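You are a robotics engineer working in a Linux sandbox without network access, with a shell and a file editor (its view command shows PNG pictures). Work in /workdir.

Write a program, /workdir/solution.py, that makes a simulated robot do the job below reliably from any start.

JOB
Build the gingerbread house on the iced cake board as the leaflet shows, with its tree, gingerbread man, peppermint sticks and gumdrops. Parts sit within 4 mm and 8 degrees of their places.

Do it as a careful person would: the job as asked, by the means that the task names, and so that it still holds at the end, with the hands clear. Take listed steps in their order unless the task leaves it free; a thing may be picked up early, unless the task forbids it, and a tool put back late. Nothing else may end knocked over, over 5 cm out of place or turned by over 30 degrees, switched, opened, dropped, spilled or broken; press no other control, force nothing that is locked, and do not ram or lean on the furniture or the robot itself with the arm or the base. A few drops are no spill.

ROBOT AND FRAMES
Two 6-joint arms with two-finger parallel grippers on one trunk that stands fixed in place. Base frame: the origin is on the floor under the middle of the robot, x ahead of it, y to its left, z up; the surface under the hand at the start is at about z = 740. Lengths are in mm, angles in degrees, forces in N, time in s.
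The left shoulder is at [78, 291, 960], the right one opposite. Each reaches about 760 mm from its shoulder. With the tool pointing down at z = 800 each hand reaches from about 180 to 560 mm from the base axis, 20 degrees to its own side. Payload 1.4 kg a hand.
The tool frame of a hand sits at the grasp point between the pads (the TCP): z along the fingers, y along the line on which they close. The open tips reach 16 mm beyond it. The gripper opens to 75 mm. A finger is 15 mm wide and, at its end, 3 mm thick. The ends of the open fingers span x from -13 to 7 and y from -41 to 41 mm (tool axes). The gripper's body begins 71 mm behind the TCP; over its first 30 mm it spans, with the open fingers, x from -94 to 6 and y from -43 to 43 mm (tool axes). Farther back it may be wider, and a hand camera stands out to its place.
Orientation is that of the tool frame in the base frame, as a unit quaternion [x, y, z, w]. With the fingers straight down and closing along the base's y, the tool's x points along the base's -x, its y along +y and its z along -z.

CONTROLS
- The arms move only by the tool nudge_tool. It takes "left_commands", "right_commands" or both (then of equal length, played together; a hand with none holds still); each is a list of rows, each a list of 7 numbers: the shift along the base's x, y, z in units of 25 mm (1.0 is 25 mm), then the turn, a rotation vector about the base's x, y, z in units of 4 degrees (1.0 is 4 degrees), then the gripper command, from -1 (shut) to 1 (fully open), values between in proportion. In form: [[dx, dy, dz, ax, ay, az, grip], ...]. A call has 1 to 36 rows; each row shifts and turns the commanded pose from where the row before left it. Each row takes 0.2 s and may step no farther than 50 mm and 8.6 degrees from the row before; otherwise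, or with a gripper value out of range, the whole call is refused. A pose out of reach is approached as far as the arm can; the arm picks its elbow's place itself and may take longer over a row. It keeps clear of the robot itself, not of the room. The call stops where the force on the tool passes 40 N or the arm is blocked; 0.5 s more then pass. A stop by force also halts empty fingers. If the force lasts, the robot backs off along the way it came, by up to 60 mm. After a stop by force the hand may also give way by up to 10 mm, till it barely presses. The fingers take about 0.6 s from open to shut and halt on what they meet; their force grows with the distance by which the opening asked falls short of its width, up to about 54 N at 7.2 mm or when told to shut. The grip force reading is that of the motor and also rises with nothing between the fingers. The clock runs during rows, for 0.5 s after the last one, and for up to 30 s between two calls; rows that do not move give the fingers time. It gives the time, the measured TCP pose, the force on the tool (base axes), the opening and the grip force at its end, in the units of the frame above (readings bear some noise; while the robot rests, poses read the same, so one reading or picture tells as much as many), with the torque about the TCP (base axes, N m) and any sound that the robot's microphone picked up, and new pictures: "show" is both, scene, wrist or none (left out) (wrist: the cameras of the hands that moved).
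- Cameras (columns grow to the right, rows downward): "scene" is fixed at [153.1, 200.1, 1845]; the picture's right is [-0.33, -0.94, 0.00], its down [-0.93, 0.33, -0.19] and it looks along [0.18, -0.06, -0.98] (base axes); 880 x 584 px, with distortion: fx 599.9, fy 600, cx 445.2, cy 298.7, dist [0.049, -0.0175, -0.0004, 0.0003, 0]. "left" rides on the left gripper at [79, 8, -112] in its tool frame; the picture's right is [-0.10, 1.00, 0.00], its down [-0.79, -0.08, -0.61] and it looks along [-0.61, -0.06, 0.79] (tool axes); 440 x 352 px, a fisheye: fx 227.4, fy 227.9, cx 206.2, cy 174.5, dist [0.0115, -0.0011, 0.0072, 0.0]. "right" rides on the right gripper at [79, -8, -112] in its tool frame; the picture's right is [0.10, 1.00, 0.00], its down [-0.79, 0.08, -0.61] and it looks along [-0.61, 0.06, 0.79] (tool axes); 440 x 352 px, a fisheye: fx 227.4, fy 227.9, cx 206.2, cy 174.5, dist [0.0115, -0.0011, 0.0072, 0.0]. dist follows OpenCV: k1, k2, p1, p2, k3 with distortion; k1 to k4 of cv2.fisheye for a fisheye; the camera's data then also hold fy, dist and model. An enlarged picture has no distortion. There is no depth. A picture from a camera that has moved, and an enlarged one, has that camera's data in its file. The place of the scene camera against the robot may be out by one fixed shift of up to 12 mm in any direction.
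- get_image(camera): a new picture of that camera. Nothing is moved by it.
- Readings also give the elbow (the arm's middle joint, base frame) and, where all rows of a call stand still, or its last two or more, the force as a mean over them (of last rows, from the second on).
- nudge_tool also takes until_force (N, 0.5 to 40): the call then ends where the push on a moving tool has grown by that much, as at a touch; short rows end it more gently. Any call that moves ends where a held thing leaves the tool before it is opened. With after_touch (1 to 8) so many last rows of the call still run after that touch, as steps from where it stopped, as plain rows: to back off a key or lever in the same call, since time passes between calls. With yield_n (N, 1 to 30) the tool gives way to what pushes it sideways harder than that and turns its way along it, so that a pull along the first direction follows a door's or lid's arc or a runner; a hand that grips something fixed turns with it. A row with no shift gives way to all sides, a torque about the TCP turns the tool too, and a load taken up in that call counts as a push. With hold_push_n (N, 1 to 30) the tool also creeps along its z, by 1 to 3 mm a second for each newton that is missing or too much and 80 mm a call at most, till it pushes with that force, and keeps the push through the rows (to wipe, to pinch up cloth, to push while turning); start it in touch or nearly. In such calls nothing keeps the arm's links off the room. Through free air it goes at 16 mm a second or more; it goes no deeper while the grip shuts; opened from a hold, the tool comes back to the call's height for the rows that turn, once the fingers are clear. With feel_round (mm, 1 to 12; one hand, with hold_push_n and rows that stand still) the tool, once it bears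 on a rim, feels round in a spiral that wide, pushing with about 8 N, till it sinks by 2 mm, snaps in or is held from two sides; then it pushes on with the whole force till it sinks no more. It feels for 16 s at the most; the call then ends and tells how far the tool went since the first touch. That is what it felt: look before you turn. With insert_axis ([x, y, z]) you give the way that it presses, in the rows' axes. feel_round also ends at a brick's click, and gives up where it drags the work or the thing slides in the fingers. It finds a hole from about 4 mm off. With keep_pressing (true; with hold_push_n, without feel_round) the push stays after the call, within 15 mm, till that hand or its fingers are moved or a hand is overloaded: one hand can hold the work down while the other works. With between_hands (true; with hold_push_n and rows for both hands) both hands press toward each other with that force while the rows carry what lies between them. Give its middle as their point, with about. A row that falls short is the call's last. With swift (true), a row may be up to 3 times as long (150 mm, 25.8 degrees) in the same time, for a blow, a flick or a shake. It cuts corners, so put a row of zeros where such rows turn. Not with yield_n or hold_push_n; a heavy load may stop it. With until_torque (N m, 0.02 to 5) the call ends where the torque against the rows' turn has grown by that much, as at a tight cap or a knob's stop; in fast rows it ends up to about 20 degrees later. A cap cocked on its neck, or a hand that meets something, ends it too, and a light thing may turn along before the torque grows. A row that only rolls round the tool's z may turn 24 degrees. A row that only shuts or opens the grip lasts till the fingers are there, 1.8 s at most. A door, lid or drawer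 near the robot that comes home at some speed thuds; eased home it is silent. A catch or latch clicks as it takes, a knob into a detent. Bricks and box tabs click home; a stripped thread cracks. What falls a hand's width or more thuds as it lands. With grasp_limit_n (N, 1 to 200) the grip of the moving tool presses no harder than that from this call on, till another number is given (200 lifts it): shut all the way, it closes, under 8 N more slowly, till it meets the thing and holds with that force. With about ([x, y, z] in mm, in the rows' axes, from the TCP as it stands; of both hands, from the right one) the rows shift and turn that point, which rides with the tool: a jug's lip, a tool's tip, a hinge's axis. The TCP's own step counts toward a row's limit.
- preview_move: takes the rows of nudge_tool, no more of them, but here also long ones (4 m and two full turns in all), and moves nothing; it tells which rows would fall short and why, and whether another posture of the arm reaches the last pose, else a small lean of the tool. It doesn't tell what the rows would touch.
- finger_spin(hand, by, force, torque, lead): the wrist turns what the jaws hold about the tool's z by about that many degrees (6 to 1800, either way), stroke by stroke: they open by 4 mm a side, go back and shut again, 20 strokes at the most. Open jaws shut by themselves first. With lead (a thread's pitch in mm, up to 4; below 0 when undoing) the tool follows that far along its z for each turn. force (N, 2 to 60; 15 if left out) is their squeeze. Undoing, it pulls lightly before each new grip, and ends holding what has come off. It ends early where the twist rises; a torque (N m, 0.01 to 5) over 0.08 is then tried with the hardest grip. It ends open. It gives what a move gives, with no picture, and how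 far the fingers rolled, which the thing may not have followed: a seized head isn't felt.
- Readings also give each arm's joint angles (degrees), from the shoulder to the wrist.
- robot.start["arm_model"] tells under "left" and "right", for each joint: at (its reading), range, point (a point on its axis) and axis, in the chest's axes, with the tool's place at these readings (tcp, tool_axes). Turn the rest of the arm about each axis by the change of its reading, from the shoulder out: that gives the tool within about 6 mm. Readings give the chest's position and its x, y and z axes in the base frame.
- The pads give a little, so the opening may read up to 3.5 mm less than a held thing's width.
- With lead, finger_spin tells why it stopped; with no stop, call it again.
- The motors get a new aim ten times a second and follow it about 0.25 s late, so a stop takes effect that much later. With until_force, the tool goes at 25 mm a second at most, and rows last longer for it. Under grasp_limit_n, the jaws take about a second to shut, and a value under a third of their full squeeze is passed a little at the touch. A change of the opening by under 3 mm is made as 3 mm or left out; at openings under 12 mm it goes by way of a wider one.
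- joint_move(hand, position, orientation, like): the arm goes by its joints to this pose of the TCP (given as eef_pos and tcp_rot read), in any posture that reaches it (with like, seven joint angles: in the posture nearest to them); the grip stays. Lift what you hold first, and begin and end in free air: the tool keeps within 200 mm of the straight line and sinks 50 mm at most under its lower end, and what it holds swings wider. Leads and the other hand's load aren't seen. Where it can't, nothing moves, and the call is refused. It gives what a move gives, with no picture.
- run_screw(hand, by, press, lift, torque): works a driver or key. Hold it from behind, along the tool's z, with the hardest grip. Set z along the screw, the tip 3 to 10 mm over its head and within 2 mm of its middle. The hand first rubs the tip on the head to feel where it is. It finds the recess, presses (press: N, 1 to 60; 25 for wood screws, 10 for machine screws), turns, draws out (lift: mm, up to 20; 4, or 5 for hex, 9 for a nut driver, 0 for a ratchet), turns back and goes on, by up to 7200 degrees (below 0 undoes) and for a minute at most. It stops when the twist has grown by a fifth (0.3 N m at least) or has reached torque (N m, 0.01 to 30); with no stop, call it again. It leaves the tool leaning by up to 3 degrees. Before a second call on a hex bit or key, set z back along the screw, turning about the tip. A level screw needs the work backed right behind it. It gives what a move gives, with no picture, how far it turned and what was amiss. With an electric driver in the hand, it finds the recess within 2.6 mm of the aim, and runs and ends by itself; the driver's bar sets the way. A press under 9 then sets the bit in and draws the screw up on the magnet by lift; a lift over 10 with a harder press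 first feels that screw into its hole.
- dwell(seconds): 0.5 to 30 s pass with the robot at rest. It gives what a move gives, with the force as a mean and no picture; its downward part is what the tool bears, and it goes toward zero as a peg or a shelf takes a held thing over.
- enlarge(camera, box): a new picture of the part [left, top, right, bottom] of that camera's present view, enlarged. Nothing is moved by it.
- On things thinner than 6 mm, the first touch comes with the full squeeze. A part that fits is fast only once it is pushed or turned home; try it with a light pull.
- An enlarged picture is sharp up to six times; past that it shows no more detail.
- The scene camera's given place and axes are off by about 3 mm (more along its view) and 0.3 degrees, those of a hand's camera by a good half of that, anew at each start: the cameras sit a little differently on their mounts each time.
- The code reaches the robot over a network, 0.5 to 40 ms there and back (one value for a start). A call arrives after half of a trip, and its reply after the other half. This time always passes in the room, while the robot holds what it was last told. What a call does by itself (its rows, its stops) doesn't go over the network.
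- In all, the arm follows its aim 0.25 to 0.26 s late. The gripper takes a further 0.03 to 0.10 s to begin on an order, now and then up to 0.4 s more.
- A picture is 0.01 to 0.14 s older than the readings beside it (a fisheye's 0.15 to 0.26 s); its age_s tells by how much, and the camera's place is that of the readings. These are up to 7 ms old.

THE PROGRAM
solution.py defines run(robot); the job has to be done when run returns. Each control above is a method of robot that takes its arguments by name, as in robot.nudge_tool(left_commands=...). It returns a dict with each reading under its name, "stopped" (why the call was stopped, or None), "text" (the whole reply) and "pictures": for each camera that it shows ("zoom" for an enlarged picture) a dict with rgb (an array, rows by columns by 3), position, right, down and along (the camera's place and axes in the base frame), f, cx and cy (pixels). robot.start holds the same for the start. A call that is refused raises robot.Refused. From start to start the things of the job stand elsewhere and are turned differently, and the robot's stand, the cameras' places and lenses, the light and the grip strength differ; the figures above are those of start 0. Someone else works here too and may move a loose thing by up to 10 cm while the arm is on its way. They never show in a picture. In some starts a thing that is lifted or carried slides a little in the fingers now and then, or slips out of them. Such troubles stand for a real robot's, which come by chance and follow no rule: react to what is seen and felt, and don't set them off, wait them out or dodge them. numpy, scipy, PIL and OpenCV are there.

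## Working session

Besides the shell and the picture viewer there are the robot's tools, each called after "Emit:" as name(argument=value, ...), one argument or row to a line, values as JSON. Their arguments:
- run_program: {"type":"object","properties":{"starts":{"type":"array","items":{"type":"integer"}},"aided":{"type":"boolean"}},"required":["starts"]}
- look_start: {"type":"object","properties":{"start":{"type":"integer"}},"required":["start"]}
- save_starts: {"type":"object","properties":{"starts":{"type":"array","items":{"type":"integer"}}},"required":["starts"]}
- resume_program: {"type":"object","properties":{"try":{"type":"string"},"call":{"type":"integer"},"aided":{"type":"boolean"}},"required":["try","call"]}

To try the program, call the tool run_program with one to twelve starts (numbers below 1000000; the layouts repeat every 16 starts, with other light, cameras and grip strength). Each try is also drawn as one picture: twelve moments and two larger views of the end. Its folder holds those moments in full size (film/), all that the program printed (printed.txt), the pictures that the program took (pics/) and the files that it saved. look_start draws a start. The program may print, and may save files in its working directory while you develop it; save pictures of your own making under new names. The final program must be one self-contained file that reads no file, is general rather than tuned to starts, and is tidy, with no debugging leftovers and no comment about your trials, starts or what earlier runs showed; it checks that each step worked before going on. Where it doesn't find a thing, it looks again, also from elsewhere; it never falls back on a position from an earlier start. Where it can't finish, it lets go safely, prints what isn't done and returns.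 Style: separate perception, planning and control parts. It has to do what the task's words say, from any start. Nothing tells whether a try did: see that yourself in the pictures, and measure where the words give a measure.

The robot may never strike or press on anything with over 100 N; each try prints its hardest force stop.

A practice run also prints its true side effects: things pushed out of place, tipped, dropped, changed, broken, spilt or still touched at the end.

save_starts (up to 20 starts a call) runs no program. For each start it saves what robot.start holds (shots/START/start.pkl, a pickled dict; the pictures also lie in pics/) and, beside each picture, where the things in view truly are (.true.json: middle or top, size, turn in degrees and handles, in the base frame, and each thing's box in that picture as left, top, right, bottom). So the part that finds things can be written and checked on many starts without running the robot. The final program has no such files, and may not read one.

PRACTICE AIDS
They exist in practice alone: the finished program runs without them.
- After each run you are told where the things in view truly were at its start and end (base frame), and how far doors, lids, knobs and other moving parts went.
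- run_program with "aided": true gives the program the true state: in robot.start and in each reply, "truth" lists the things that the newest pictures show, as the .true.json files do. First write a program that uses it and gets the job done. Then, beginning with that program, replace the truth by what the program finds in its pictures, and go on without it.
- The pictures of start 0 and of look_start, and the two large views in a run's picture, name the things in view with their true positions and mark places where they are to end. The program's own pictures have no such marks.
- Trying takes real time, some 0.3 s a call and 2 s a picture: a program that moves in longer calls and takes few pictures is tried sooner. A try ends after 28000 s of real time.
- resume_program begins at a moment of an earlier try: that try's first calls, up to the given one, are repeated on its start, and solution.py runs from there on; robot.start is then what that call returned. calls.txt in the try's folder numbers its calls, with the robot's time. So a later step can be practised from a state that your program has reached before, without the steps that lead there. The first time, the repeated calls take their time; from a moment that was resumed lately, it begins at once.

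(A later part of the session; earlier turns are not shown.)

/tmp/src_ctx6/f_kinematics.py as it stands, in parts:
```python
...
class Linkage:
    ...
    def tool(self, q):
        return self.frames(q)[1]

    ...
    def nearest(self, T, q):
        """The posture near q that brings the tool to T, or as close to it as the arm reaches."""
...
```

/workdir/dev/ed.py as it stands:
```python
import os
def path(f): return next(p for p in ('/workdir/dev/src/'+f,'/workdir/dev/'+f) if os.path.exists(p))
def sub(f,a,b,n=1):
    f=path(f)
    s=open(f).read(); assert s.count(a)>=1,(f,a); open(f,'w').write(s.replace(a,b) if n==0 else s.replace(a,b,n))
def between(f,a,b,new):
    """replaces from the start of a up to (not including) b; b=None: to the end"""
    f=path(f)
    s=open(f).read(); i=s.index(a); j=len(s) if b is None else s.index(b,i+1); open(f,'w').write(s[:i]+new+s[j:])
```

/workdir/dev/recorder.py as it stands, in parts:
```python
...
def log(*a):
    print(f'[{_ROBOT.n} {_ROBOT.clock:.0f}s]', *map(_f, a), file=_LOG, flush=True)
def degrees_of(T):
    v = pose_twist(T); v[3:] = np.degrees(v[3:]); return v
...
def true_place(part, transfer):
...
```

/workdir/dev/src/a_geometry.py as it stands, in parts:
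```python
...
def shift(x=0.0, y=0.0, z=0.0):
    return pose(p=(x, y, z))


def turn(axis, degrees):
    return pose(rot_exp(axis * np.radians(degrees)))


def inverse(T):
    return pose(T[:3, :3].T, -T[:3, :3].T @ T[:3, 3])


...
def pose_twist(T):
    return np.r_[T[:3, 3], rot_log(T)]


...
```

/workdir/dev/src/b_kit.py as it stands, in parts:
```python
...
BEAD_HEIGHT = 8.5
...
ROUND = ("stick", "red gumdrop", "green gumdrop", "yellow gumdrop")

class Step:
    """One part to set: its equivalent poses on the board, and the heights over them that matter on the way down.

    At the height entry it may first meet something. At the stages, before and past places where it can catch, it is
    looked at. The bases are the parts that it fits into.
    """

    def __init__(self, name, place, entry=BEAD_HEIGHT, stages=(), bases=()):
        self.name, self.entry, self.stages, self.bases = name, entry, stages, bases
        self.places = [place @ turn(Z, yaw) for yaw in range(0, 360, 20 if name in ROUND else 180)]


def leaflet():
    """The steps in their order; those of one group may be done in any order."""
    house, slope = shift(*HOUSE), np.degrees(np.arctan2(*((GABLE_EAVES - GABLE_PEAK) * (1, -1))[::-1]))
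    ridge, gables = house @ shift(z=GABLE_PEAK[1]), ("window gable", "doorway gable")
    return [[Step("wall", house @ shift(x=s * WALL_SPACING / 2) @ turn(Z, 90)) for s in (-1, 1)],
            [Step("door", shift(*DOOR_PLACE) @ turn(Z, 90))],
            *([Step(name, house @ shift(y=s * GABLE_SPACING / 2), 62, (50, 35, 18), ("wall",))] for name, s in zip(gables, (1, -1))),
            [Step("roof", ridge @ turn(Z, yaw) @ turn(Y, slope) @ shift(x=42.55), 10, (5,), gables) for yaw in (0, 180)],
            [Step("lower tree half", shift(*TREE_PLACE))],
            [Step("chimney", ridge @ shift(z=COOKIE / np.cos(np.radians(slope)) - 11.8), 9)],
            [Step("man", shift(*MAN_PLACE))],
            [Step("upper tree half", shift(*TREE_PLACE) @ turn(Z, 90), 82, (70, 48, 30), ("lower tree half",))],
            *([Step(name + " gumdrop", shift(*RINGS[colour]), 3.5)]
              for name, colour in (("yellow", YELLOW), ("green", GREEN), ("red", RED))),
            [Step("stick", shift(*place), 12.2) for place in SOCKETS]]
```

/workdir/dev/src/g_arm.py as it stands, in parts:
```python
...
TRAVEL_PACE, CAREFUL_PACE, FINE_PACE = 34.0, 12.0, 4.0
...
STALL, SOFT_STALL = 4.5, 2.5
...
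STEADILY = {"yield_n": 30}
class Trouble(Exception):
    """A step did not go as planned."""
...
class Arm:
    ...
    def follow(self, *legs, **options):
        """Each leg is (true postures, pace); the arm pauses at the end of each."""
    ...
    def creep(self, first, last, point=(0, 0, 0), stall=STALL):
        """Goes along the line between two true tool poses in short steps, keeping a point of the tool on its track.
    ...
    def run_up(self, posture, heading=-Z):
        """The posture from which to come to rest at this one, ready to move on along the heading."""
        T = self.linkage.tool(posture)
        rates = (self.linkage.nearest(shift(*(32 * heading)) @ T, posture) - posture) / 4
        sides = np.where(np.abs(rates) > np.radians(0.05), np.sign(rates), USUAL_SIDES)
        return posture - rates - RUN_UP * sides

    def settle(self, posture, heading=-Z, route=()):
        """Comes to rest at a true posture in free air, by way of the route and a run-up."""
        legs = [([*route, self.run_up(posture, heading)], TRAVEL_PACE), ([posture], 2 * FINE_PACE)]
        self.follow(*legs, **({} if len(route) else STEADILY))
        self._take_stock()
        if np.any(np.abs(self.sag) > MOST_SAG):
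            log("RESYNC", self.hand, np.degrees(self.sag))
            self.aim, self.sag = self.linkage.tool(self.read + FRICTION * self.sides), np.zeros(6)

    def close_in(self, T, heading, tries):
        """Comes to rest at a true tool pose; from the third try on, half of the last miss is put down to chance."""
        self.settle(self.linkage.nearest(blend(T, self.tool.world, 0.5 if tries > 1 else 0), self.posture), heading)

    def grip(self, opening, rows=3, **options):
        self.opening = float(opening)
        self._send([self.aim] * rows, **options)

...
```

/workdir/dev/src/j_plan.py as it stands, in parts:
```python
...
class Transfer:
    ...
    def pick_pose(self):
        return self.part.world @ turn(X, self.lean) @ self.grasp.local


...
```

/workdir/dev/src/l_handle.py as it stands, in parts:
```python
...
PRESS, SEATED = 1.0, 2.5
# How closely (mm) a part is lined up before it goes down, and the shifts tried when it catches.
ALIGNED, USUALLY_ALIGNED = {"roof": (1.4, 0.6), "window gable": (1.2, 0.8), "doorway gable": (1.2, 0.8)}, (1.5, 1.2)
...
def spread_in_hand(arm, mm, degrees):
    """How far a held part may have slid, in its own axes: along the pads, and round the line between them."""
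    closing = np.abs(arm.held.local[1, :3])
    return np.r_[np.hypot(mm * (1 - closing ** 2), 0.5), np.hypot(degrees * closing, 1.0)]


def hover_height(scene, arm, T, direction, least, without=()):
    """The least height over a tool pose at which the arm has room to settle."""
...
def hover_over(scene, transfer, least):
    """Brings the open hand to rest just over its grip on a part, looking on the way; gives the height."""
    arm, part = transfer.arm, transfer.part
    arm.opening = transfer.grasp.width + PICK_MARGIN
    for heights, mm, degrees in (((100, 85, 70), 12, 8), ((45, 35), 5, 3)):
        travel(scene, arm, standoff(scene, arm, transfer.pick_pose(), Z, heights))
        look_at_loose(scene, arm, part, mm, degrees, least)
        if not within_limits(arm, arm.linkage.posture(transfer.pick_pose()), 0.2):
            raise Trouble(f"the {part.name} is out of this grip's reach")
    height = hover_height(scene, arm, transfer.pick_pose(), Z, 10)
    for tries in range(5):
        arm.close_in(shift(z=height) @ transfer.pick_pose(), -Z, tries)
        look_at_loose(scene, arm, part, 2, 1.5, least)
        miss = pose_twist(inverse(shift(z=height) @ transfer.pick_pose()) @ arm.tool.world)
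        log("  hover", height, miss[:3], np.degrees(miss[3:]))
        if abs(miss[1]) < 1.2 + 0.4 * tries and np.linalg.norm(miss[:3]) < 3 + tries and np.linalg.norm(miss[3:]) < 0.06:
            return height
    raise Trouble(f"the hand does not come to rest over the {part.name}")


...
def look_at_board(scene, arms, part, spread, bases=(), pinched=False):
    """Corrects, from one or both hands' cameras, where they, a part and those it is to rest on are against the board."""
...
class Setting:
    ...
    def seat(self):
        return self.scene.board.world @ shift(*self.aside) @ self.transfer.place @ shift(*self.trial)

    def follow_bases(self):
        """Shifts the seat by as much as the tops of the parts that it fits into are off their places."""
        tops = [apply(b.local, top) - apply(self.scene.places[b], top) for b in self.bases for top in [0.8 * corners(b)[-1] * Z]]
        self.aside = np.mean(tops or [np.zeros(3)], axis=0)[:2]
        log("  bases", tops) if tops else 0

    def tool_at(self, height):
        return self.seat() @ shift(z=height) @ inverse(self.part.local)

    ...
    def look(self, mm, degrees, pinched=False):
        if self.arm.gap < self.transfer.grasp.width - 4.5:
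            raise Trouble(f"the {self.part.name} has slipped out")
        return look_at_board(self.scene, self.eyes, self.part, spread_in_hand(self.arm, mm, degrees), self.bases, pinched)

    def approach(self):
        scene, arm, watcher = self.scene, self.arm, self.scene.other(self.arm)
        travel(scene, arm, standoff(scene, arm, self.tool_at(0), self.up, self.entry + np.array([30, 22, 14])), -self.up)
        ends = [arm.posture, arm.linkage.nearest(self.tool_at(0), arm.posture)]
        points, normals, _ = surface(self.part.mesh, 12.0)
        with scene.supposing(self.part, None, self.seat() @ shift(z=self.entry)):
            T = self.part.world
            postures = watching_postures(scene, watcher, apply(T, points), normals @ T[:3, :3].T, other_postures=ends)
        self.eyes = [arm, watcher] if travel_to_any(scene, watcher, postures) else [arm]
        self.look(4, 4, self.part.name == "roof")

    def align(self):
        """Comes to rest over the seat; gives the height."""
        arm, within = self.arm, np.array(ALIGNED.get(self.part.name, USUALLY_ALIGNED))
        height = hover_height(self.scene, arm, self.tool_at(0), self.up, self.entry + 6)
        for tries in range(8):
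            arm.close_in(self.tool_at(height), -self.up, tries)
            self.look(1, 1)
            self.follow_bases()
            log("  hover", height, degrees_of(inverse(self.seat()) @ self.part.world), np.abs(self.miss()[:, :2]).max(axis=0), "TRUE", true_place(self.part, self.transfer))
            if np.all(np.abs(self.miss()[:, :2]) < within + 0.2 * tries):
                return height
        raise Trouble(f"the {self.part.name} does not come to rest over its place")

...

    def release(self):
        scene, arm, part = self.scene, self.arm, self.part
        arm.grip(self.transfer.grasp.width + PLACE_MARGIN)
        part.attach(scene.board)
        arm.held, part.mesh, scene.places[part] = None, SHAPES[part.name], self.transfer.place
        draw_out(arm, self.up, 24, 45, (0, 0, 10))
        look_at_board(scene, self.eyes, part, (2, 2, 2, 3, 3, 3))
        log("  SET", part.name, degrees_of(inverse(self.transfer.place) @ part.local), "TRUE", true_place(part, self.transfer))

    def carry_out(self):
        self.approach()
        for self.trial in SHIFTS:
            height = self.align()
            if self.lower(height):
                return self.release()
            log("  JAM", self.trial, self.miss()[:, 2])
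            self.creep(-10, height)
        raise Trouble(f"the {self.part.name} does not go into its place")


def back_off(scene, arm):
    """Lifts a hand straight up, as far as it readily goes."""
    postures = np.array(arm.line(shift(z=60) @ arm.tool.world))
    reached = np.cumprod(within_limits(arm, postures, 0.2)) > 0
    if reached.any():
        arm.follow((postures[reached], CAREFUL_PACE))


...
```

```bash
cd /workdir/dev; cat src/d_vision.py; sed -n 1,96p src/i_space.py; sed -n 130,175p src/i_space.py
```

```text
from c_hand import *

# ======================================================================================
# Perception: pictures, and fitting the outlines of known shapes to them
# ======================================================================================

# How far (pixels) edges are sought in the successive rounds of a fit.
NARROW, WIDE = (8, 5, 3), (24, 16, 10, 6, 3)
SCATTERED_FITS = 10
STEP_KERNEL = np.array([0.7, 1, 0.8, 0, -0.8, -1, -0.7]) / 2.5
LINE_KERNEL = np.array([-0.6, -0.7, -0.4, 0.2, 0.9, 1.2, 0.9, 0.2, -0.4, -0.7, -0.6]) / 2.5


class Body:
    """A frame whose pose is estimated, relative to its parent; it may carry a mesh."""

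    def __init__(self, name, local, mesh=None, parent=None):
        self.name, self.local, self.mesh, self.parent = name, local, mesh, parent

    @property
    def world(self):
        return self.parent.world @ self.local if self.parent else self.local

    @property
    def position(self):
        return self.world[:3, 3]

    def chain(self):
        return [self] + (self.parent.chain() if self.parent else [])

    def attach(self, parent):
        self.local = inverse(parent.world) @ self.world if parent else self.world
        self.parent = parent


class View:
    """One picture, as chroma, with its lens and the Body of the camera that took it."""

    def __init__(self, picture, camera):
        self.camera = camera
        self.rgb = np.asarray(picture["rgb"])
        self.size = np.array(self.rgb.shape[1::-1])
        self.f = np.array([picture["f"], picture.get("fy", picture["f"])])
        self.centre = np.array([picture["cx"], picture["cy"]])
        self.model, self.dist = picture.get("model"), picture.get("dist")
        logs = np.log(cv2.GaussianBlur(self.rgb.astype(np.float32), (0, 0), 0.8) + DARK_LEVEL)
        self.chroma = np.dstack([logs[..., 0] - logs[..., 1], logs[..., 1] - logs[..., 2], logs.mean(axis=2)])

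    def fixed(self, frame=None):
        """The same picture with its camera fixed where it is now: in the world, or against a Body."""
        view = copy(self)
        view.camera = Body("camera", self.camera.world)
        view.camera.attach(frame)
        return view

    def pixels(self, points):
        """Where points in the camera's frame show; nan for those behind it."""
        xy = points[..., :2] / np.where(points[..., 2:] > 1e-3, points[..., 2:], np.nan)
        r = np.maximum(np.linalg.norm(xy, axis=-1, keepdims=True), 1e-9)
        if self.model == "fisheye":
            angle = np.arctan(r)
            xy = xy / r * angle * np.polyval([*self.dist[::-1], 1], angle ** 2)
        return xy * self.f + self.centre

    def holds(self, pixels, border=2):
        inside = np.all((pixels > border) & (pixels < self.size - 1 - border), axis=-1)
        if self.model == "fisheye":
            inside &= np.linalg.norm(pixels - self.centre, axis=-1) < FISHEYE_RADIUS
        return inside

    def sample(self, pixels, image=None):
        grid = np.nan_to_num(pixels, nan=-9.0).astype(np.float32)
        return cv2.remap(self.chroma if image is None else image, grid, None, cv2.INTER_LINEAR,
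                         borderMode=cv2.BORDER_REPLICATE)

    def ray(self, pixels):
        """The inverse of pixels, as unit rays."""
        xy = (pixels - self.centre) / self.f
        if self.model != "fisheye":
            return unit(np.concatenate([xy, np.ones_like(xy[..., :1])], axis=-1))
        angle = np.linalg.norm(xy, axis=-1, keepdims=True)
        angle /= np.polyval([*self.dist[::-1], 1], angle ** 2)
        return np.concatenate([unit(xy) * np.sin(angle), np.cos(angle)], axis=-1)


class Sight:
    """Casts rays from a camera at a set of bodies."""

    def __init__(self, camera, bodies):
        to_camera = inverse(camera.world)
        t = np.concatenate([apply(to_camera @ b.world, b.mesh.triangles) for b in bodies])
        material = np.concatenate([b.mesh.material for b in bodies])
        owner = np.concatenate([np.full(len(b.mesh.material), i) for i, b in enumerate(bodies)])
        normal = np.cross(t[:, 1] - t[:, 0], t[:, 2] - t[:, 0])
        level = np.sum(normal * t[:, 0], axis=1)
        front = (level < -1e-6) & (t[:, :, 2].max(axis=1) > 0)
        t, self.normal, self.level = t[front], normal[front], level[front]
        self.material, self.owner = material[front], owner[front]
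        self.walls = [np.cross(t[:, k], t[:, k - 1]).astype(np.float32) for k in range(3)]

    def cast(self, rays):
        """Distance, material and body index of what each unit ray meets first."""
        narrow = rays.astype(np.float32)
        hit = narrow @ self.walls[0].T >= 0
        for wall in self.walls[1:]:
            hit &= narrow @ wall.T >= 0
        ray, face = np.nonzero(hit)
        depth = self.level[face] / np.sum(self.normal[face] * rays[ray], axis=1)
        order = np.argsort(-depth)
        distance, material, owner = np.full(len(rays), 1e5), np.full(len(rays), TABLE), np.full(len(rays), -1)
        ray, face = ray[order], face[order]
        distance[ray], material[ray], owner[ray] = depth[order], self.material[face], self.owner[face]
        return distance, material, owner


class Outline:
    """Points on the visible outline of one body in one view, and the edges found for them."""

    def __init__(self, view, body, sight, search_reach):
        self.view, self.body, mesh, coarse = view, body, body.mesh, search_reach > 6
        T = inverse(view.camera.world) @ body.world
        eye = inverse(T)[:3, 3]
        self.f = min(view.f[0], np.linalg.norm(eye - mesh.ends[:, 0].mean(axis=0)) / FINEST_DETAIL)
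        facing = np.sum(mesh.sides * unit(eye - mesh.ends[:, :1]), axis=2)
        lines = (facing[:, 0] > 0.25) & (search_reach < 20)
        edges = np.nonzero(np.where(mesh.edge_material == PIPING, lines, facing[:, 0] * facing[:, 1] < 0))[0]
        a, b = apply(T, mesh.ends[edges, 0]), apply(T, mesh.ends[edges, 1])
        length = np.linalg.norm(unit(a) - unit(b), axis=1) * self.f / (7 if coarse else 5)
        marks = np.arange(0.5, length.sum())
        k = np.searchsorted(np.cumsum(length), marks)
        part = ((np.cumsum(length)[k] - marks) / length[k])[:, None]
        points = a[k] * part + b[k] * (1 - part)
        inside = view.holds(view.pixels(points), 4)
        points, k = points[inside], k[inside]
        out = unit(np.cross(points, (b - a)[k]))
        out *= np.copysign(1, np.sum(out * (mesh.sides[edges[k]].sum(axis=1) @ T[:3, :3].T), axis=1))[:, None]
        rays, reach, pixel = unit(points), np.linalg.norm(points, axis=1), 1 / self.f
        free = sight.cast(unit(rays + 0.3 * pixel * out))[0] > reach - 1.5
        _, within, _ = sight.cast(unit(rays - 2 * pixel * out))
        _, beyond, _ = sight.cast(unit(rays + 3 * pixel * out))
        own = mesh.edge_material[edges[k]]
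        step = CHROMA[own] - CHROMA[beyond]
        keep = free & np.where(own == PIPING, (within == BROWN) & (beyond == BROWN), within == own) & TRACKED[own] & (beyond != UNSURE)
        keep &= (np.linalg.norm(step, axis=1) > (LEAST_COARSE_STEP if coarse else LEAST_STEP)) & (coarse | (within != ICING))
        self.points, self.step = apply(inverse(T), points[keep]), step[keep]
        self.rays, self.out, self.is_line = rays[keep], out[keep], own[keep] == PIPING
        self.planes, self.weight = self.out, np.zeros(len(self.out))

    def search(self, reach):
        """Looks across each point, up to reach pixels, for the expected step in colour or the thin line."""
        if not len(self.points):
            return
        pixel, width = 1 / self.f, len(LINE_KERNEL) // 2
        offsets = np.arange(-reach - width, reach + width + 1.0)
        rays = self.rays[:, None] + offsets[None, :, None] * pixel * self.out[:, None]
        along = np.cross(self.rays, self.out)[:, None] * pixel
        colour = sum(self.view.sample(self.view.pixels(rays + s * along)) for s in (-1.5, 0, 1.5)) / 3
        profile = np.einsum("ntc,nc->nt", colour, self.step / np.sum(self.step ** 2, axis=1, keepdims=True))
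        drop = np.where(self.is_line[:, None], *(cv2.filter2D(profile, -1, k[None]) for k in (LINE_KERNEL, STEP_KERNEL)))
        drop, offsets = drop[:, width:-width], offsets[width:-width]
        peak = (drop[:, 1:-1] >= drop[:, :-2]) & (drop[:, 1:-1] > drop[:, 2:])
        merit = peak * np.minimum(drop[:, 1:-1], 0.6) * np.exp(-0.5 * (offsets[1:-1] / reach) ** 2)
        n, best = np.arange(len(drop)), merit.argmax(axis=1) + 1
        before, at, after = drop[n, best - 1], drop[n, best], drop[n, best + 1]
        found = offsets[best] + np.clip((before - after) / (2 * (before - 2 * at + after) - 1e-9), -0.5, 0.5)
        # Blur carries the lighter side's colour into the darker side.
        lighter = colour[n, best + width + 3, 2] - colour[n, best + width - 3, 2]
        found += 0.59 * BLUR * self.view.f[0] ** -1 * self.f * lighter * ~self.is_line
        self.planes = self.out - (found * pixel)[:, None] * self.rays
        self.weight = np.clip((at - 0.15) / 0.25, 0, 1) * (merit[n, best - 1] > 0)

    def misses(self):
        """How far (pixels) each point lies outside the edge found for it."""
        points = apply(inverse(self.view.camera.world) @ self.body.world, self.points)
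        return np.sum(self.planes * unit(points), axis=1) * self.f

    def slopes(self, frame):
        """Change of the misses with a small motion of the body in the given frame's axes."""
        camera = self.view.camera.world
        points = apply(self.body.world, self.points)
        scale = self.f / np.linalg.norm(points - camera[:3, 3], axis=1)
        normals = self.planes @ camera[:3, :3].T @ frame[:3, :3]
        return np.c_[normals, np.cross(apply(inverse(frame), points), normals)] * scale[:, None]


class Fit:
    """Adjusts the poses of the free bodies till the outlines of the watched ones match the views.

    free maps a Body to the spread (mm and degrees, in its own axes) of its present pose. With scatter, a random
    generator, the fit sets out from poses that are drawn from those spreads.
    """

    def __init__(self, views, watched, others, free, reaches, scatter=None):
        self.free = list(free)
        self.start = [b.local.copy() for b in self.free]
        spread = np.concatenate([np.r_[s[:3], np.radians(s[3:])] for s in map(np.array, free.values())])
        self.prior = np.diag(1 / np.maximum(spread, 1e-6) ** 2)
        if scatter:
            for body, change in zip(self.free, scatter.normal(0, 1.5 * spread).reshape(-1, 6)):
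                body.local = body.local @ twist_pose(change)
        bodies = [b for b in dict.fromkeys([*watched, *others]) if b.mesh]
        for reach in reaches:
            sights = {camera: Sight(camera, bodies) for camera in {v.camera for v in views}}
            self.outlines = [Outline(v, b, sights[v.camera], reach) for v in views for b in watched]
            self.outlines = [o for o in self.outlines if len(o.points)]
            for outline in self.outlines:
                outline.search(reach)
            for scale in np.maximum(np.array([0.6, 0.35, 0.2, 0.15]) * reach, 0.8):
                self._step(scale)

    def _step(self, scale):
        offset = np.concatenate([pose_twist(inverse(T) @ b.local) for T, b in zip(self.start, self.free)])
        information, pull = self.prior.copy(), self.prior @ offset
        for outline in self.outlines:
            miss = outline.misses()
            weight = outline.weight / (1 + (miss / scale) ** 2) ** 2 / EDGE_NOISE ** 2
            slopes = np.zeros((len(miss), len(offset)))
            for i, body in enumerate(self.free):
                sign = (body in outline.body.chain()) - (body in outline.view.camera.chain())
                if sign:
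                    slopes[:, 6 * i:6 * i + 6] = sign * outline.slopes(body.world)
            information += slopes.T @ (slopes * weight[:, None])
            pull += slopes.T @ (weight * miss)
        for body, change in zip(self.free, -np.linalg.solve(information, pull).reshape(-1, 6)):
            body.local = body.local @ twist_pose(change)

    def support(self, bodies, camera=None):
        """How many outline points of the bodies lie on an edge, and their share of all their points."""
        chosen = [o for o in self.outlines if o.body in bodies and camera in (None, o.view.camera)]
        good = sum(int(np.sum((o.weight > 0.3) & (np.abs(o.misses()) < 1.8))) for o in chosen)
        return good, good / max(sum(len(o.points) for o in chosen), 1)

    def closeness(self, body):
        """From 0 to 1: how closely a body's outline follows the edges."""
        merits = [o.weight / (1 + o.misses() ** 2) for o in self.outlines if o.body is body]
        return float(np.mean(np.concatenate(merits))) if merits else 0.0


def best_fit(views, watched, others, free, enough=0.0):
    """The fit that the views support best, of several; more are tried while too little of the first watched body shows."""
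    start, results = [b.local for b in free], []
    for reaches, scatter in [(NARROW, None), (WIDE, None), *[(WIDE, np.random.default_rng(0))] * SCATTERED_FITS]:
        for body, local in zip(free, start):
            body.local = local
        fit = Fit(views, watched, others, free, reaches, scatter)
        good, share = fit.support(watched)
        results.append((good * share, fit.support(watched[:1])[1], fit, [b.local for b in free]))
        _, share, fit, poses = max(results, key=lambda result: result[0])
        if len(results) > 1 and share >= enough:
            break
    log("    scattered", len(results), results[1][1], share) if len(results) > 2 else 0
    for body, local in zip(free, poses):
        body.local = local
    return fit
from h_scene import *

# ======================================================================================
# Planning: free space, routes and viewpoints
# ======================================================================================

BACKDROP_TOP = 1030.0
LIMIT_MARGIN = np.radians([3, 3, 6, 2, 4, 7])
FAR, ARMS_APART = 60.0, 46.0
TUCKED = np.radians([0, -25, 100, 83, 90, 0])


def carried(T, points):
    """Points of the tool's frame under each of many tool poses."""
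    return points @ T[:, :3, :3].transpose(0, 2, 1) + T[:, None, :3, 3]


def arm_balls(arm, postures, gap):
    """Centres (for each posture) and radii of the balls that fill a hand and then the arm's links."""
    joints, T = arm.linkage.frames(postures)
    hand = hand_balls(gap)
    links = [np.linspace(joints[:, i], joints[:, i + 1], count, axis=1) for i, count in enumerate((8, 8, 3))]
    return np.concatenate([carried(T, hand[:, :3]), *links], axis=1), np.r_[hand[:, 3], np.full(19, 42.0)]


def bulk(arm, postures, gap):
    """Centres and radii of the few large balls by which the arms keep clear of each other."""
    centres, radii = arm_balls(arm, postures, gap)
    tips = carried(arm.linkage.tool(postures), np.array([(0, 0, 0), (-25, 0, -35)]))
    return np.concatenate([centres[:, radii > 15], tips], axis=1), np.r_[radii[radii > 15], gap / 2 + 12, gap / 2 + 18]


def within_limits(arm, postures, share=1.0):
    low, high = arm.limits.T
    with np.errstate(invalid="ignore"):
        return np.all((postures > low + share * LIMIT_MARGIN) & (postures < high - share * LIMIT_MARGIN), axis=-1)


class Space:
    """The room that one arm has among the things, the table, the backdrop and the robot itself."""

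    def __init__(self, scene, arm, without=(), other_postures=None):
        self.scene, self.arm = scene, arm
        things = [b for b in scene.unseen or scene.things if b not in without and arm.tool not in b.chain()]
        self.tree = cKDTree(np.vstack([np.zeros(3), *(apply(b.world, surface(b.mesh, 4.0)[0]) for b in things)]))
        other = scene.other(arm)
        self.others = np.array([(*other.linkage.base, 60)])
        for posture in [other.posture] if other_postures is None else other_postures:
            centres, radii = bulk(other, posture[None], other.gap)
            self.others = np.vstack([self.others, np.c_[centres[0], radii]])

    def things_at(self, centres):
        return np.minimum(self.tree.query(centres, distance_upper_bound=FAR + 42)[0], centres[..., 2] - TABLE_Z)

    def room_at(self, centres):
        x, y, z = np.moveaxis(centres, -1, 0)
        backdrop = np.maximum(self.scene.backdrop(y, z) - x, z - BACKDROP_TOP)
        local = apply(inverse(self.scene.mount.world), centres)
        mount = np.linalg.norm(np.maximum(np.maximum(MOUNT_LOW - local, local - MOUNT_HIGH), 0), axis=-1)
        return np.minimum(backdrop, mount)

    def robot_at(self, centres):
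        return np.min(np.linalg.norm(centres[..., None, :] - self.others[:, :3], axis=-1) - self.others[:, 3], axis=-1)

    def apart(self, postures, gap):
        """How much farther from the other arm each posture is than the robot insists on."""
        centres, radii = bulk(self.arm, postures, gap)
        return np.min(self.robot_at(centres) - radii, axis=1) - ARMS_APART

    def clearance(self, postures, gap, load=None):
        """The least distance to anything, for each posture; load is points in the tool's frame."""
        postures = np.reshape(postures, (-1, 6))
        if not np.all(np.isfinite(postures)):
            return np.full(len(postures), -FAR)
        centres, radii = arm_balls(self.arm, postures, gap)
        hand, upper_arm = slice(0, -19), slice(-19, -11)
        large = radii > 7
        trunk = np.concatenate([centres[:, upper_arm], np.tile(self.arm.linkage.base - 55 * Z, (len(centres), 1, 1))], 1)
        own = np.linalg.norm(centres[:, hand][:, large[hand], None] - trunk[:, None], axis=-1).min(axis=-1) - 42
        found = [self.things_at(centres) - radii, self.room_at(centres) - radii,
                 self.apart(postures, gap)[:, None], own - radii[hand][large[hand]]]
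        if load is not None:
            points = carried(self.arm.linkage.tool(postures), load)
            found += [self.things_at(points), self.room_at(points), self.robot_at(points[:, ::8]) - 12]
        self.found = found  # DEV
        return np.minimum(np.concatenate(found, axis=1).min(axis=1), FAR)

    def is_open(self, first, last, gap, load, margin):
        """Whether the joints can go straight from one posture to another; the ends may be tighter than the way."""
        count = int(np.max(np.abs(last - first) * (550, 550, 450, 300, 200, 130)) / 10) + 2
        postures = np.linspace(first, last, count)
        tips = self.arm.linkage.tool(postures)[:, :3, 3]
        found = self.clearance(postures, gap, load)
        ends = [found[i] - 2 + 0.25 * np.linalg.norm(tips - tips[i], axis=1) for i in (0, -1)]
        return bool(np.all(found >= np.minimum(margin, np.minimum(*ends))))



def load_of(arm):
    """Points of the part that an arm holds, in the tool's frame."""
    return apply(arm.held.local, surface(arm.held.mesh, 8.0)[0]) if arm.held else None


def spread_out(postures, count):
    """So many postures that differ most from each other, in an order that makes a short tour."""
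    scaled = postures * (1, 1, 1, 1, 1, 0.6)
    chosen = [int(np.argmin(np.linalg.norm(scaled - scaled.mean(axis=0), axis=1)))]
    while len(chosen) < min(count, len(postures)):
        chosen.append(int(np.linalg.norm(scaled[:, None] - scaled[chosen], axis=2).min(axis=1).argmax()))
    tour = [chosen.pop(0)]
    while chosen:
        tour.append(chosen.pop(int(np.abs(scaled[chosen] - scaled[tour[-1]]).max(axis=1).argmin())))
    return postures[tour]


def watching_postures(scene, arm, points, normals, lowest=0.0, other_postures=None, count=14):
    """Postures from which an arm's camera shows much of a surface, the best first; long normals count for more."""
    middle = points.mean(axis=0)
    nearest = max(210, 2.2 * np.linalg.norm(points - middle, axis=1).max())
    postures, cameras = viewpoints(arm, middle, nearest + np.array([0, 60, 120, 190]), (20, 30, 40, 50, 62, 75), (-35, 0, 35))
    postures, cameras = np.vstack([postures, arm.posture]), np.concatenate([cameras, arm.camera.world[None]])
    eyes = cameras[:, :3, 3]
    facing = np.maximum(unit(eyes - middle) @ normals.T, 0)
    pixels = arm.lens.pixels(np.einsum("nji,nj->ni", cameras[:, :3, :3], middle - eyes))
    framed = np.all(np.abs(pixels - (arm.lens.centre[0], 80)) < (120, 45), axis=1)
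    framed &= arm.linkage.tool(postures)[:, 2, 3] > lowest
    ease = framed * (1 - 0.08 * np.abs(postures - arm.posture).max(axis=1)) / np.sqrt(np.linalg.norm(eyes - middle, axis=1))
    ease[-1] *= 1.25
    space, found, tried = Space(scene, arm, other_postures=other_postures), [], []
    bodies = [b for b in scene.near(middle) if b not in arm.parts]
    for i in np.argsort(-ease * facing.mean(axis=1)):
        if len(found) == count or ease[i] <= 0:
            break
        if all(np.linalg.norm(eyes[i] - eyes[k]) > 60 for k in tried) and space.clearance(postures[i], arm.gap)[0] > 25:
            rays = apply(inverse(cameras[i]), points)
            shown = Sight(Body("camera", cameras[i]), bodies).cast(unit(rays))[0] > np.linalg.norm(rays, axis=1) - 2
            tried.append(i)
            if np.sum(facing[i] * shown) > 0.15 * np.sum(facing[i]):
                found.append((ease[i] * np.mean(facing[i] * shown), i))
    return [postures[i] for _, i in sorted(found, reverse=True)]
```

```bash
cd /workdir; grep -H "hand-eye" runs/01[5-9]*/log.txt runs/025*/log.txt | sed -E 's/runs.([0-9]+_start[0-9]+).*hand-eye (\[[^]]*\]) miss ([0-9.]+).*/\1 \2 \3/' | paste - - | sort -t_ -k2 | awk '!s[$2$3$4]++'
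```

```text
025_start32 [-0.1 0.6 -0.6] 0.89	025_start32 [-0.1 -0.9 -6.6] 1.08
025_start33 [-0.9 0.8 -1.3] 1.57	025_start33 [-2.1 1.2 -1.6] 1.39
025_start34 [-0.3 -1.0 0.8] 0.99	025_start34 [-2.2 -1.5 -3.5] 1.13
019_start34 [-0.3 -1.1 0.8] 0.91	019_start34 [-2.2 -1.6 -3.6] 0.97
025_start35 [-0.9 2.2 0.2] 1.12	025_start35 [-0.8 -0.1 1.5] 1.11
019_start36 [0.4 -0.4 0.0] 1.20	019_start36 [-1.0 0.3 0.0] 1.23
025_start36 [0.4 -0.4 0.1] 1.15	025_start36 [-0.9 0.3 -0.0] 1.24
019_start41 [2.0 -0.5 -2.1] 1.16	019_start41 [-0.0 1.7 -0.7] 1.55
019_start42 [1.0 -1.0 -2.1] 1.03	019_start42 [-0.1 1.5 0.3] 1.16
025_start42 [1.0 -1.0 -2.2] 1.00	025_start42 [-0.1 1.5 0.3] 1.09
025_start45 [0.1 1.9 -0.9] 1.09	025_start45 [1.2 0.7 -1.3] 1.16
```

```bash
cd /workdir/dev; ./py - <<'EOF'
from ed import *
between('b_kit.py','class Step:','def leaflet','''class Step:
    """One part to set, with its equivalent poses on the board.

    The catches are the heights at which it can be caught on the way down, each with the axis (0 for its x, 1 for its y)
    along which it has little play there. The bases are the parts that it fits into.
    """

    def __init__(self, name, place, catches=((BEAD_HEIGHT, 1),), bases=()):
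        self.name, self.catches, self.entry, self.bases = name, catches, catches[0][0], bases
        self.places = [place @ turn(Z, yaw) for yaw in range(0, 360, 20 if name in ROUND else 180)]


''')
sub('b_kit.py','''62, (50, 35, 18), ("wall",))] for name, s in zip(gables, (1, -1))),''','''((62, 1), (30.5, 0)), ("wall",))]
              for name, s in zip(gables, (1, -1))),''')
sub('b_kit.py','10, (5,), gables)','((10, 1),), gables)')
sub('b_kit.py','- 11.8), 9)]','- 11.8), ((9, 0),))]')
sub('b_kit.py','82, (70, 48, 30), (','((82, 1), (40.7, 0)), (')
sub('b_kit.py','RINGS[colour]), 3.5)','RINGS[colour]), ((3.5, 0),))')
sub('b_kit.py','shift(*place), 12.2)','shift(*place), ((12.2, 0),))')
between('l_handle.py','# How closely (mm)','PINCHES','''# How closely (mm) a part is lined up before it goes past a catch, and the shifts tried when it is caught all the same.
LINED_UP, USUALLY_LINED_UP = {"roof": 0.7, "window gable": 1.1, "doorway gable": 1.1, "upper tree half": 1.1}, 1.6
SHIFTS = 0, 0, 1.2, -1.2, 0.6, -0.6, 2.2, -2.2
''')
between('l_handle.py','    def align(self)','    def release(self)','''    def note(self, *what):  # DEV
        log(*what, degrees_of(inverse(self.seat()) @ self.part.world), "TRUE", true_place(self.part, self.transfer), "aside", self.aside)

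    def hover(self):
        """Comes to rest over the seat, closely enough for the rest to be made up on the way down."""
        height = hover_height(self.scene, self.arm, self.tool_at(0), self.up, self.entry + 11)
        for tries in range(6):
            self.arm.close_in(self.tool_at(height), -self.up, tries)
            self.look(1, 1)
            miss = pose_twist(inverse(self.seat()) @ self.part.world)
            self.note("  hover", height)  # DEV
            askew = miss[3:5] if self.part.name in ROUND else miss[3:]
            if np.linalg.norm(miss[:2]) < 2.2 + 0.3 * tries and np.degrees(np.abs(askew).max()) < 0.8 + 0.3 * tries:
                return
        raise Trouble(f"the {self.part.name} does not come to rest over its place")

    def descend(self, height, stall=STALL):
        """Lowers the part to a height over its seat, and looks; tells whether the hand got there."""
        now, arrived = self.miss()[:, 2].mean(), True
        if now > height + 1:
            arrived = self.arm.creep(self.tool_at(now), self.tool_at(height), self.part.local[:3, 3], stall)
            self.look(1, 1.5)
            self.note("  moved", height, arrived)  # DEV
        return arrived

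    def rise(self, height):
        """Lifts the part straight off what holds it up."""
        start, by = self.arm.tool.world, max(height - self.miss()[:, 2].min(), 4)
        self.arm.creep(start, shift(*(by * self.up)) @ start, self.part.local[:3, 3], 2 * STALL)
        self.look(2, 5)
        self.note("  risen")  # DEV

    def sink(self, catch):
        """Lowers the part, pressing lightly; tells whether all its lower corners have come past the catch."""
        for depth in (catch - 5, catch - 7):
            arrived = self.descend(max(depth, -PRESS), SOFT_STALL)
            heights = self.miss()[:, 2]
            if heights.max() < max(catch - 3, SEATED):
                return True
            if np.ptp(heights) > 3.5 or (not arrived and heights.max() < catch + 2):
                break
        return False

    def get_past(self, catch, axis):
        """Lines the part up just over a catch and takes it past; if it is caught, tries a little to either side."""
        within, shifts = LINED_UP.get(self.part.name, USUALLY_LINED_UP), list(SHIFTS)
        for tries in range(12):
            self.trial[axis] = shifts[0]
            if catch == self.entry:
                self.hover()
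            else:
                self.descend(catch + 12)
            self.descend(catch + 4.5)
            miss = np.abs(self.miss()[:, :2]).max(axis=0)
            if miss[axis] < within + 0.15 * tries and miss[1 - axis] < 2.2 + 0.15 * tries:
                if self.sink(catch):
                    return
                log("  JAM", self.trial, self.miss()[:, 2])
                shifts = shifts[1:] + shifts[:1]
            self.rise(catch + (5 if catch == self.entry else 16))
        raise Trouble(f"the {self.part.name} does not go into its place")

    def push_home(self):
        for stall in (SOFT_STALL, STALL, 1.5 * STALL):
            self.descend(-PRESS, stall)
            if self.miss()[:, 2].max() < SEATED:
                return
        raise Trouble(f"the {self.part.name} does not go all the way down")

''')
between('l_handle.py','        for self.trial in SHIFTS','def back_off','''        for catch, axis in self.transfer.step.catches:
            self.get_past(catch, axis)
        self.push_home()
        self.release()


''')
sub('l_handle.py','''        log("  bases", tops) if tops else 0\n''','')
sub('l_handle.py','''        return look_at_board(self.scene, self.eyes, self.part, spread_in_hand(self.arm, mm, degrees), self.bases, pinched)
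''','''        look_at_board(self.scene, self.eyes, self.part, spread_in_hand(self.arm, mm, degrees), self.bases, pinched)
        self.follow_bases()
''')
sub('g_arm.py','''        legs = [([*route, self.run_up(posture, heading)], TRAVEL_PACE), ([posture], 2 * FINE_PACE)]
        self.follow(*legs, **({} if len(route) else STEADILY))
''','''        legs = [([*route, self.run_up(posture, heading)], TRAVEL_PACE), ([posture], 2 * FINE_PACE)]
        self.follow(*legs, **options)
''')
sub('g_arm.py','def settle(self, posture, heading=-Z, route=()):','def settle(self, posture, heading=-Z, route=(), **options):')
between('g_arm.py','    def close_in','    def grip','''    def close_in(self, T, heading):
        """Comes to rest at a true tool pose nearby."""
        self.settle(self.linkage.nearest(T, self.posture), heading, **STEADILY)

''')
sub('l_handle.py','-self.up, tries)','-self.up)')
sub('l_handle.py','transfer.pick_pose(), -Z, tries)','transfer.pick_pose(), -Z)')
sub('l_handle.py','''        if abs(miss[1]) < 1.2 + 0.4 * tries and np.linalg.norm(miss[:3]) < 3 + tries and np.linalg.norm(miss[3:]) < 0.06:''',
'''        if abs(miss[1]) < 2 + 0.4 * tries and np.linalg.norm(miss[:3]) < 4 + tries and np.linalg.norm(miss[3:]) < 0.04 + 0.01 * tries:''')
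EOF
grep -n "stages\|follow_bases" src/*.py; ./py build.py
```

```text
src/l_handle.py:177:    def follow_bases(self):
src/l_handle.py:194:        self.follow_bases()
2132 lines
```

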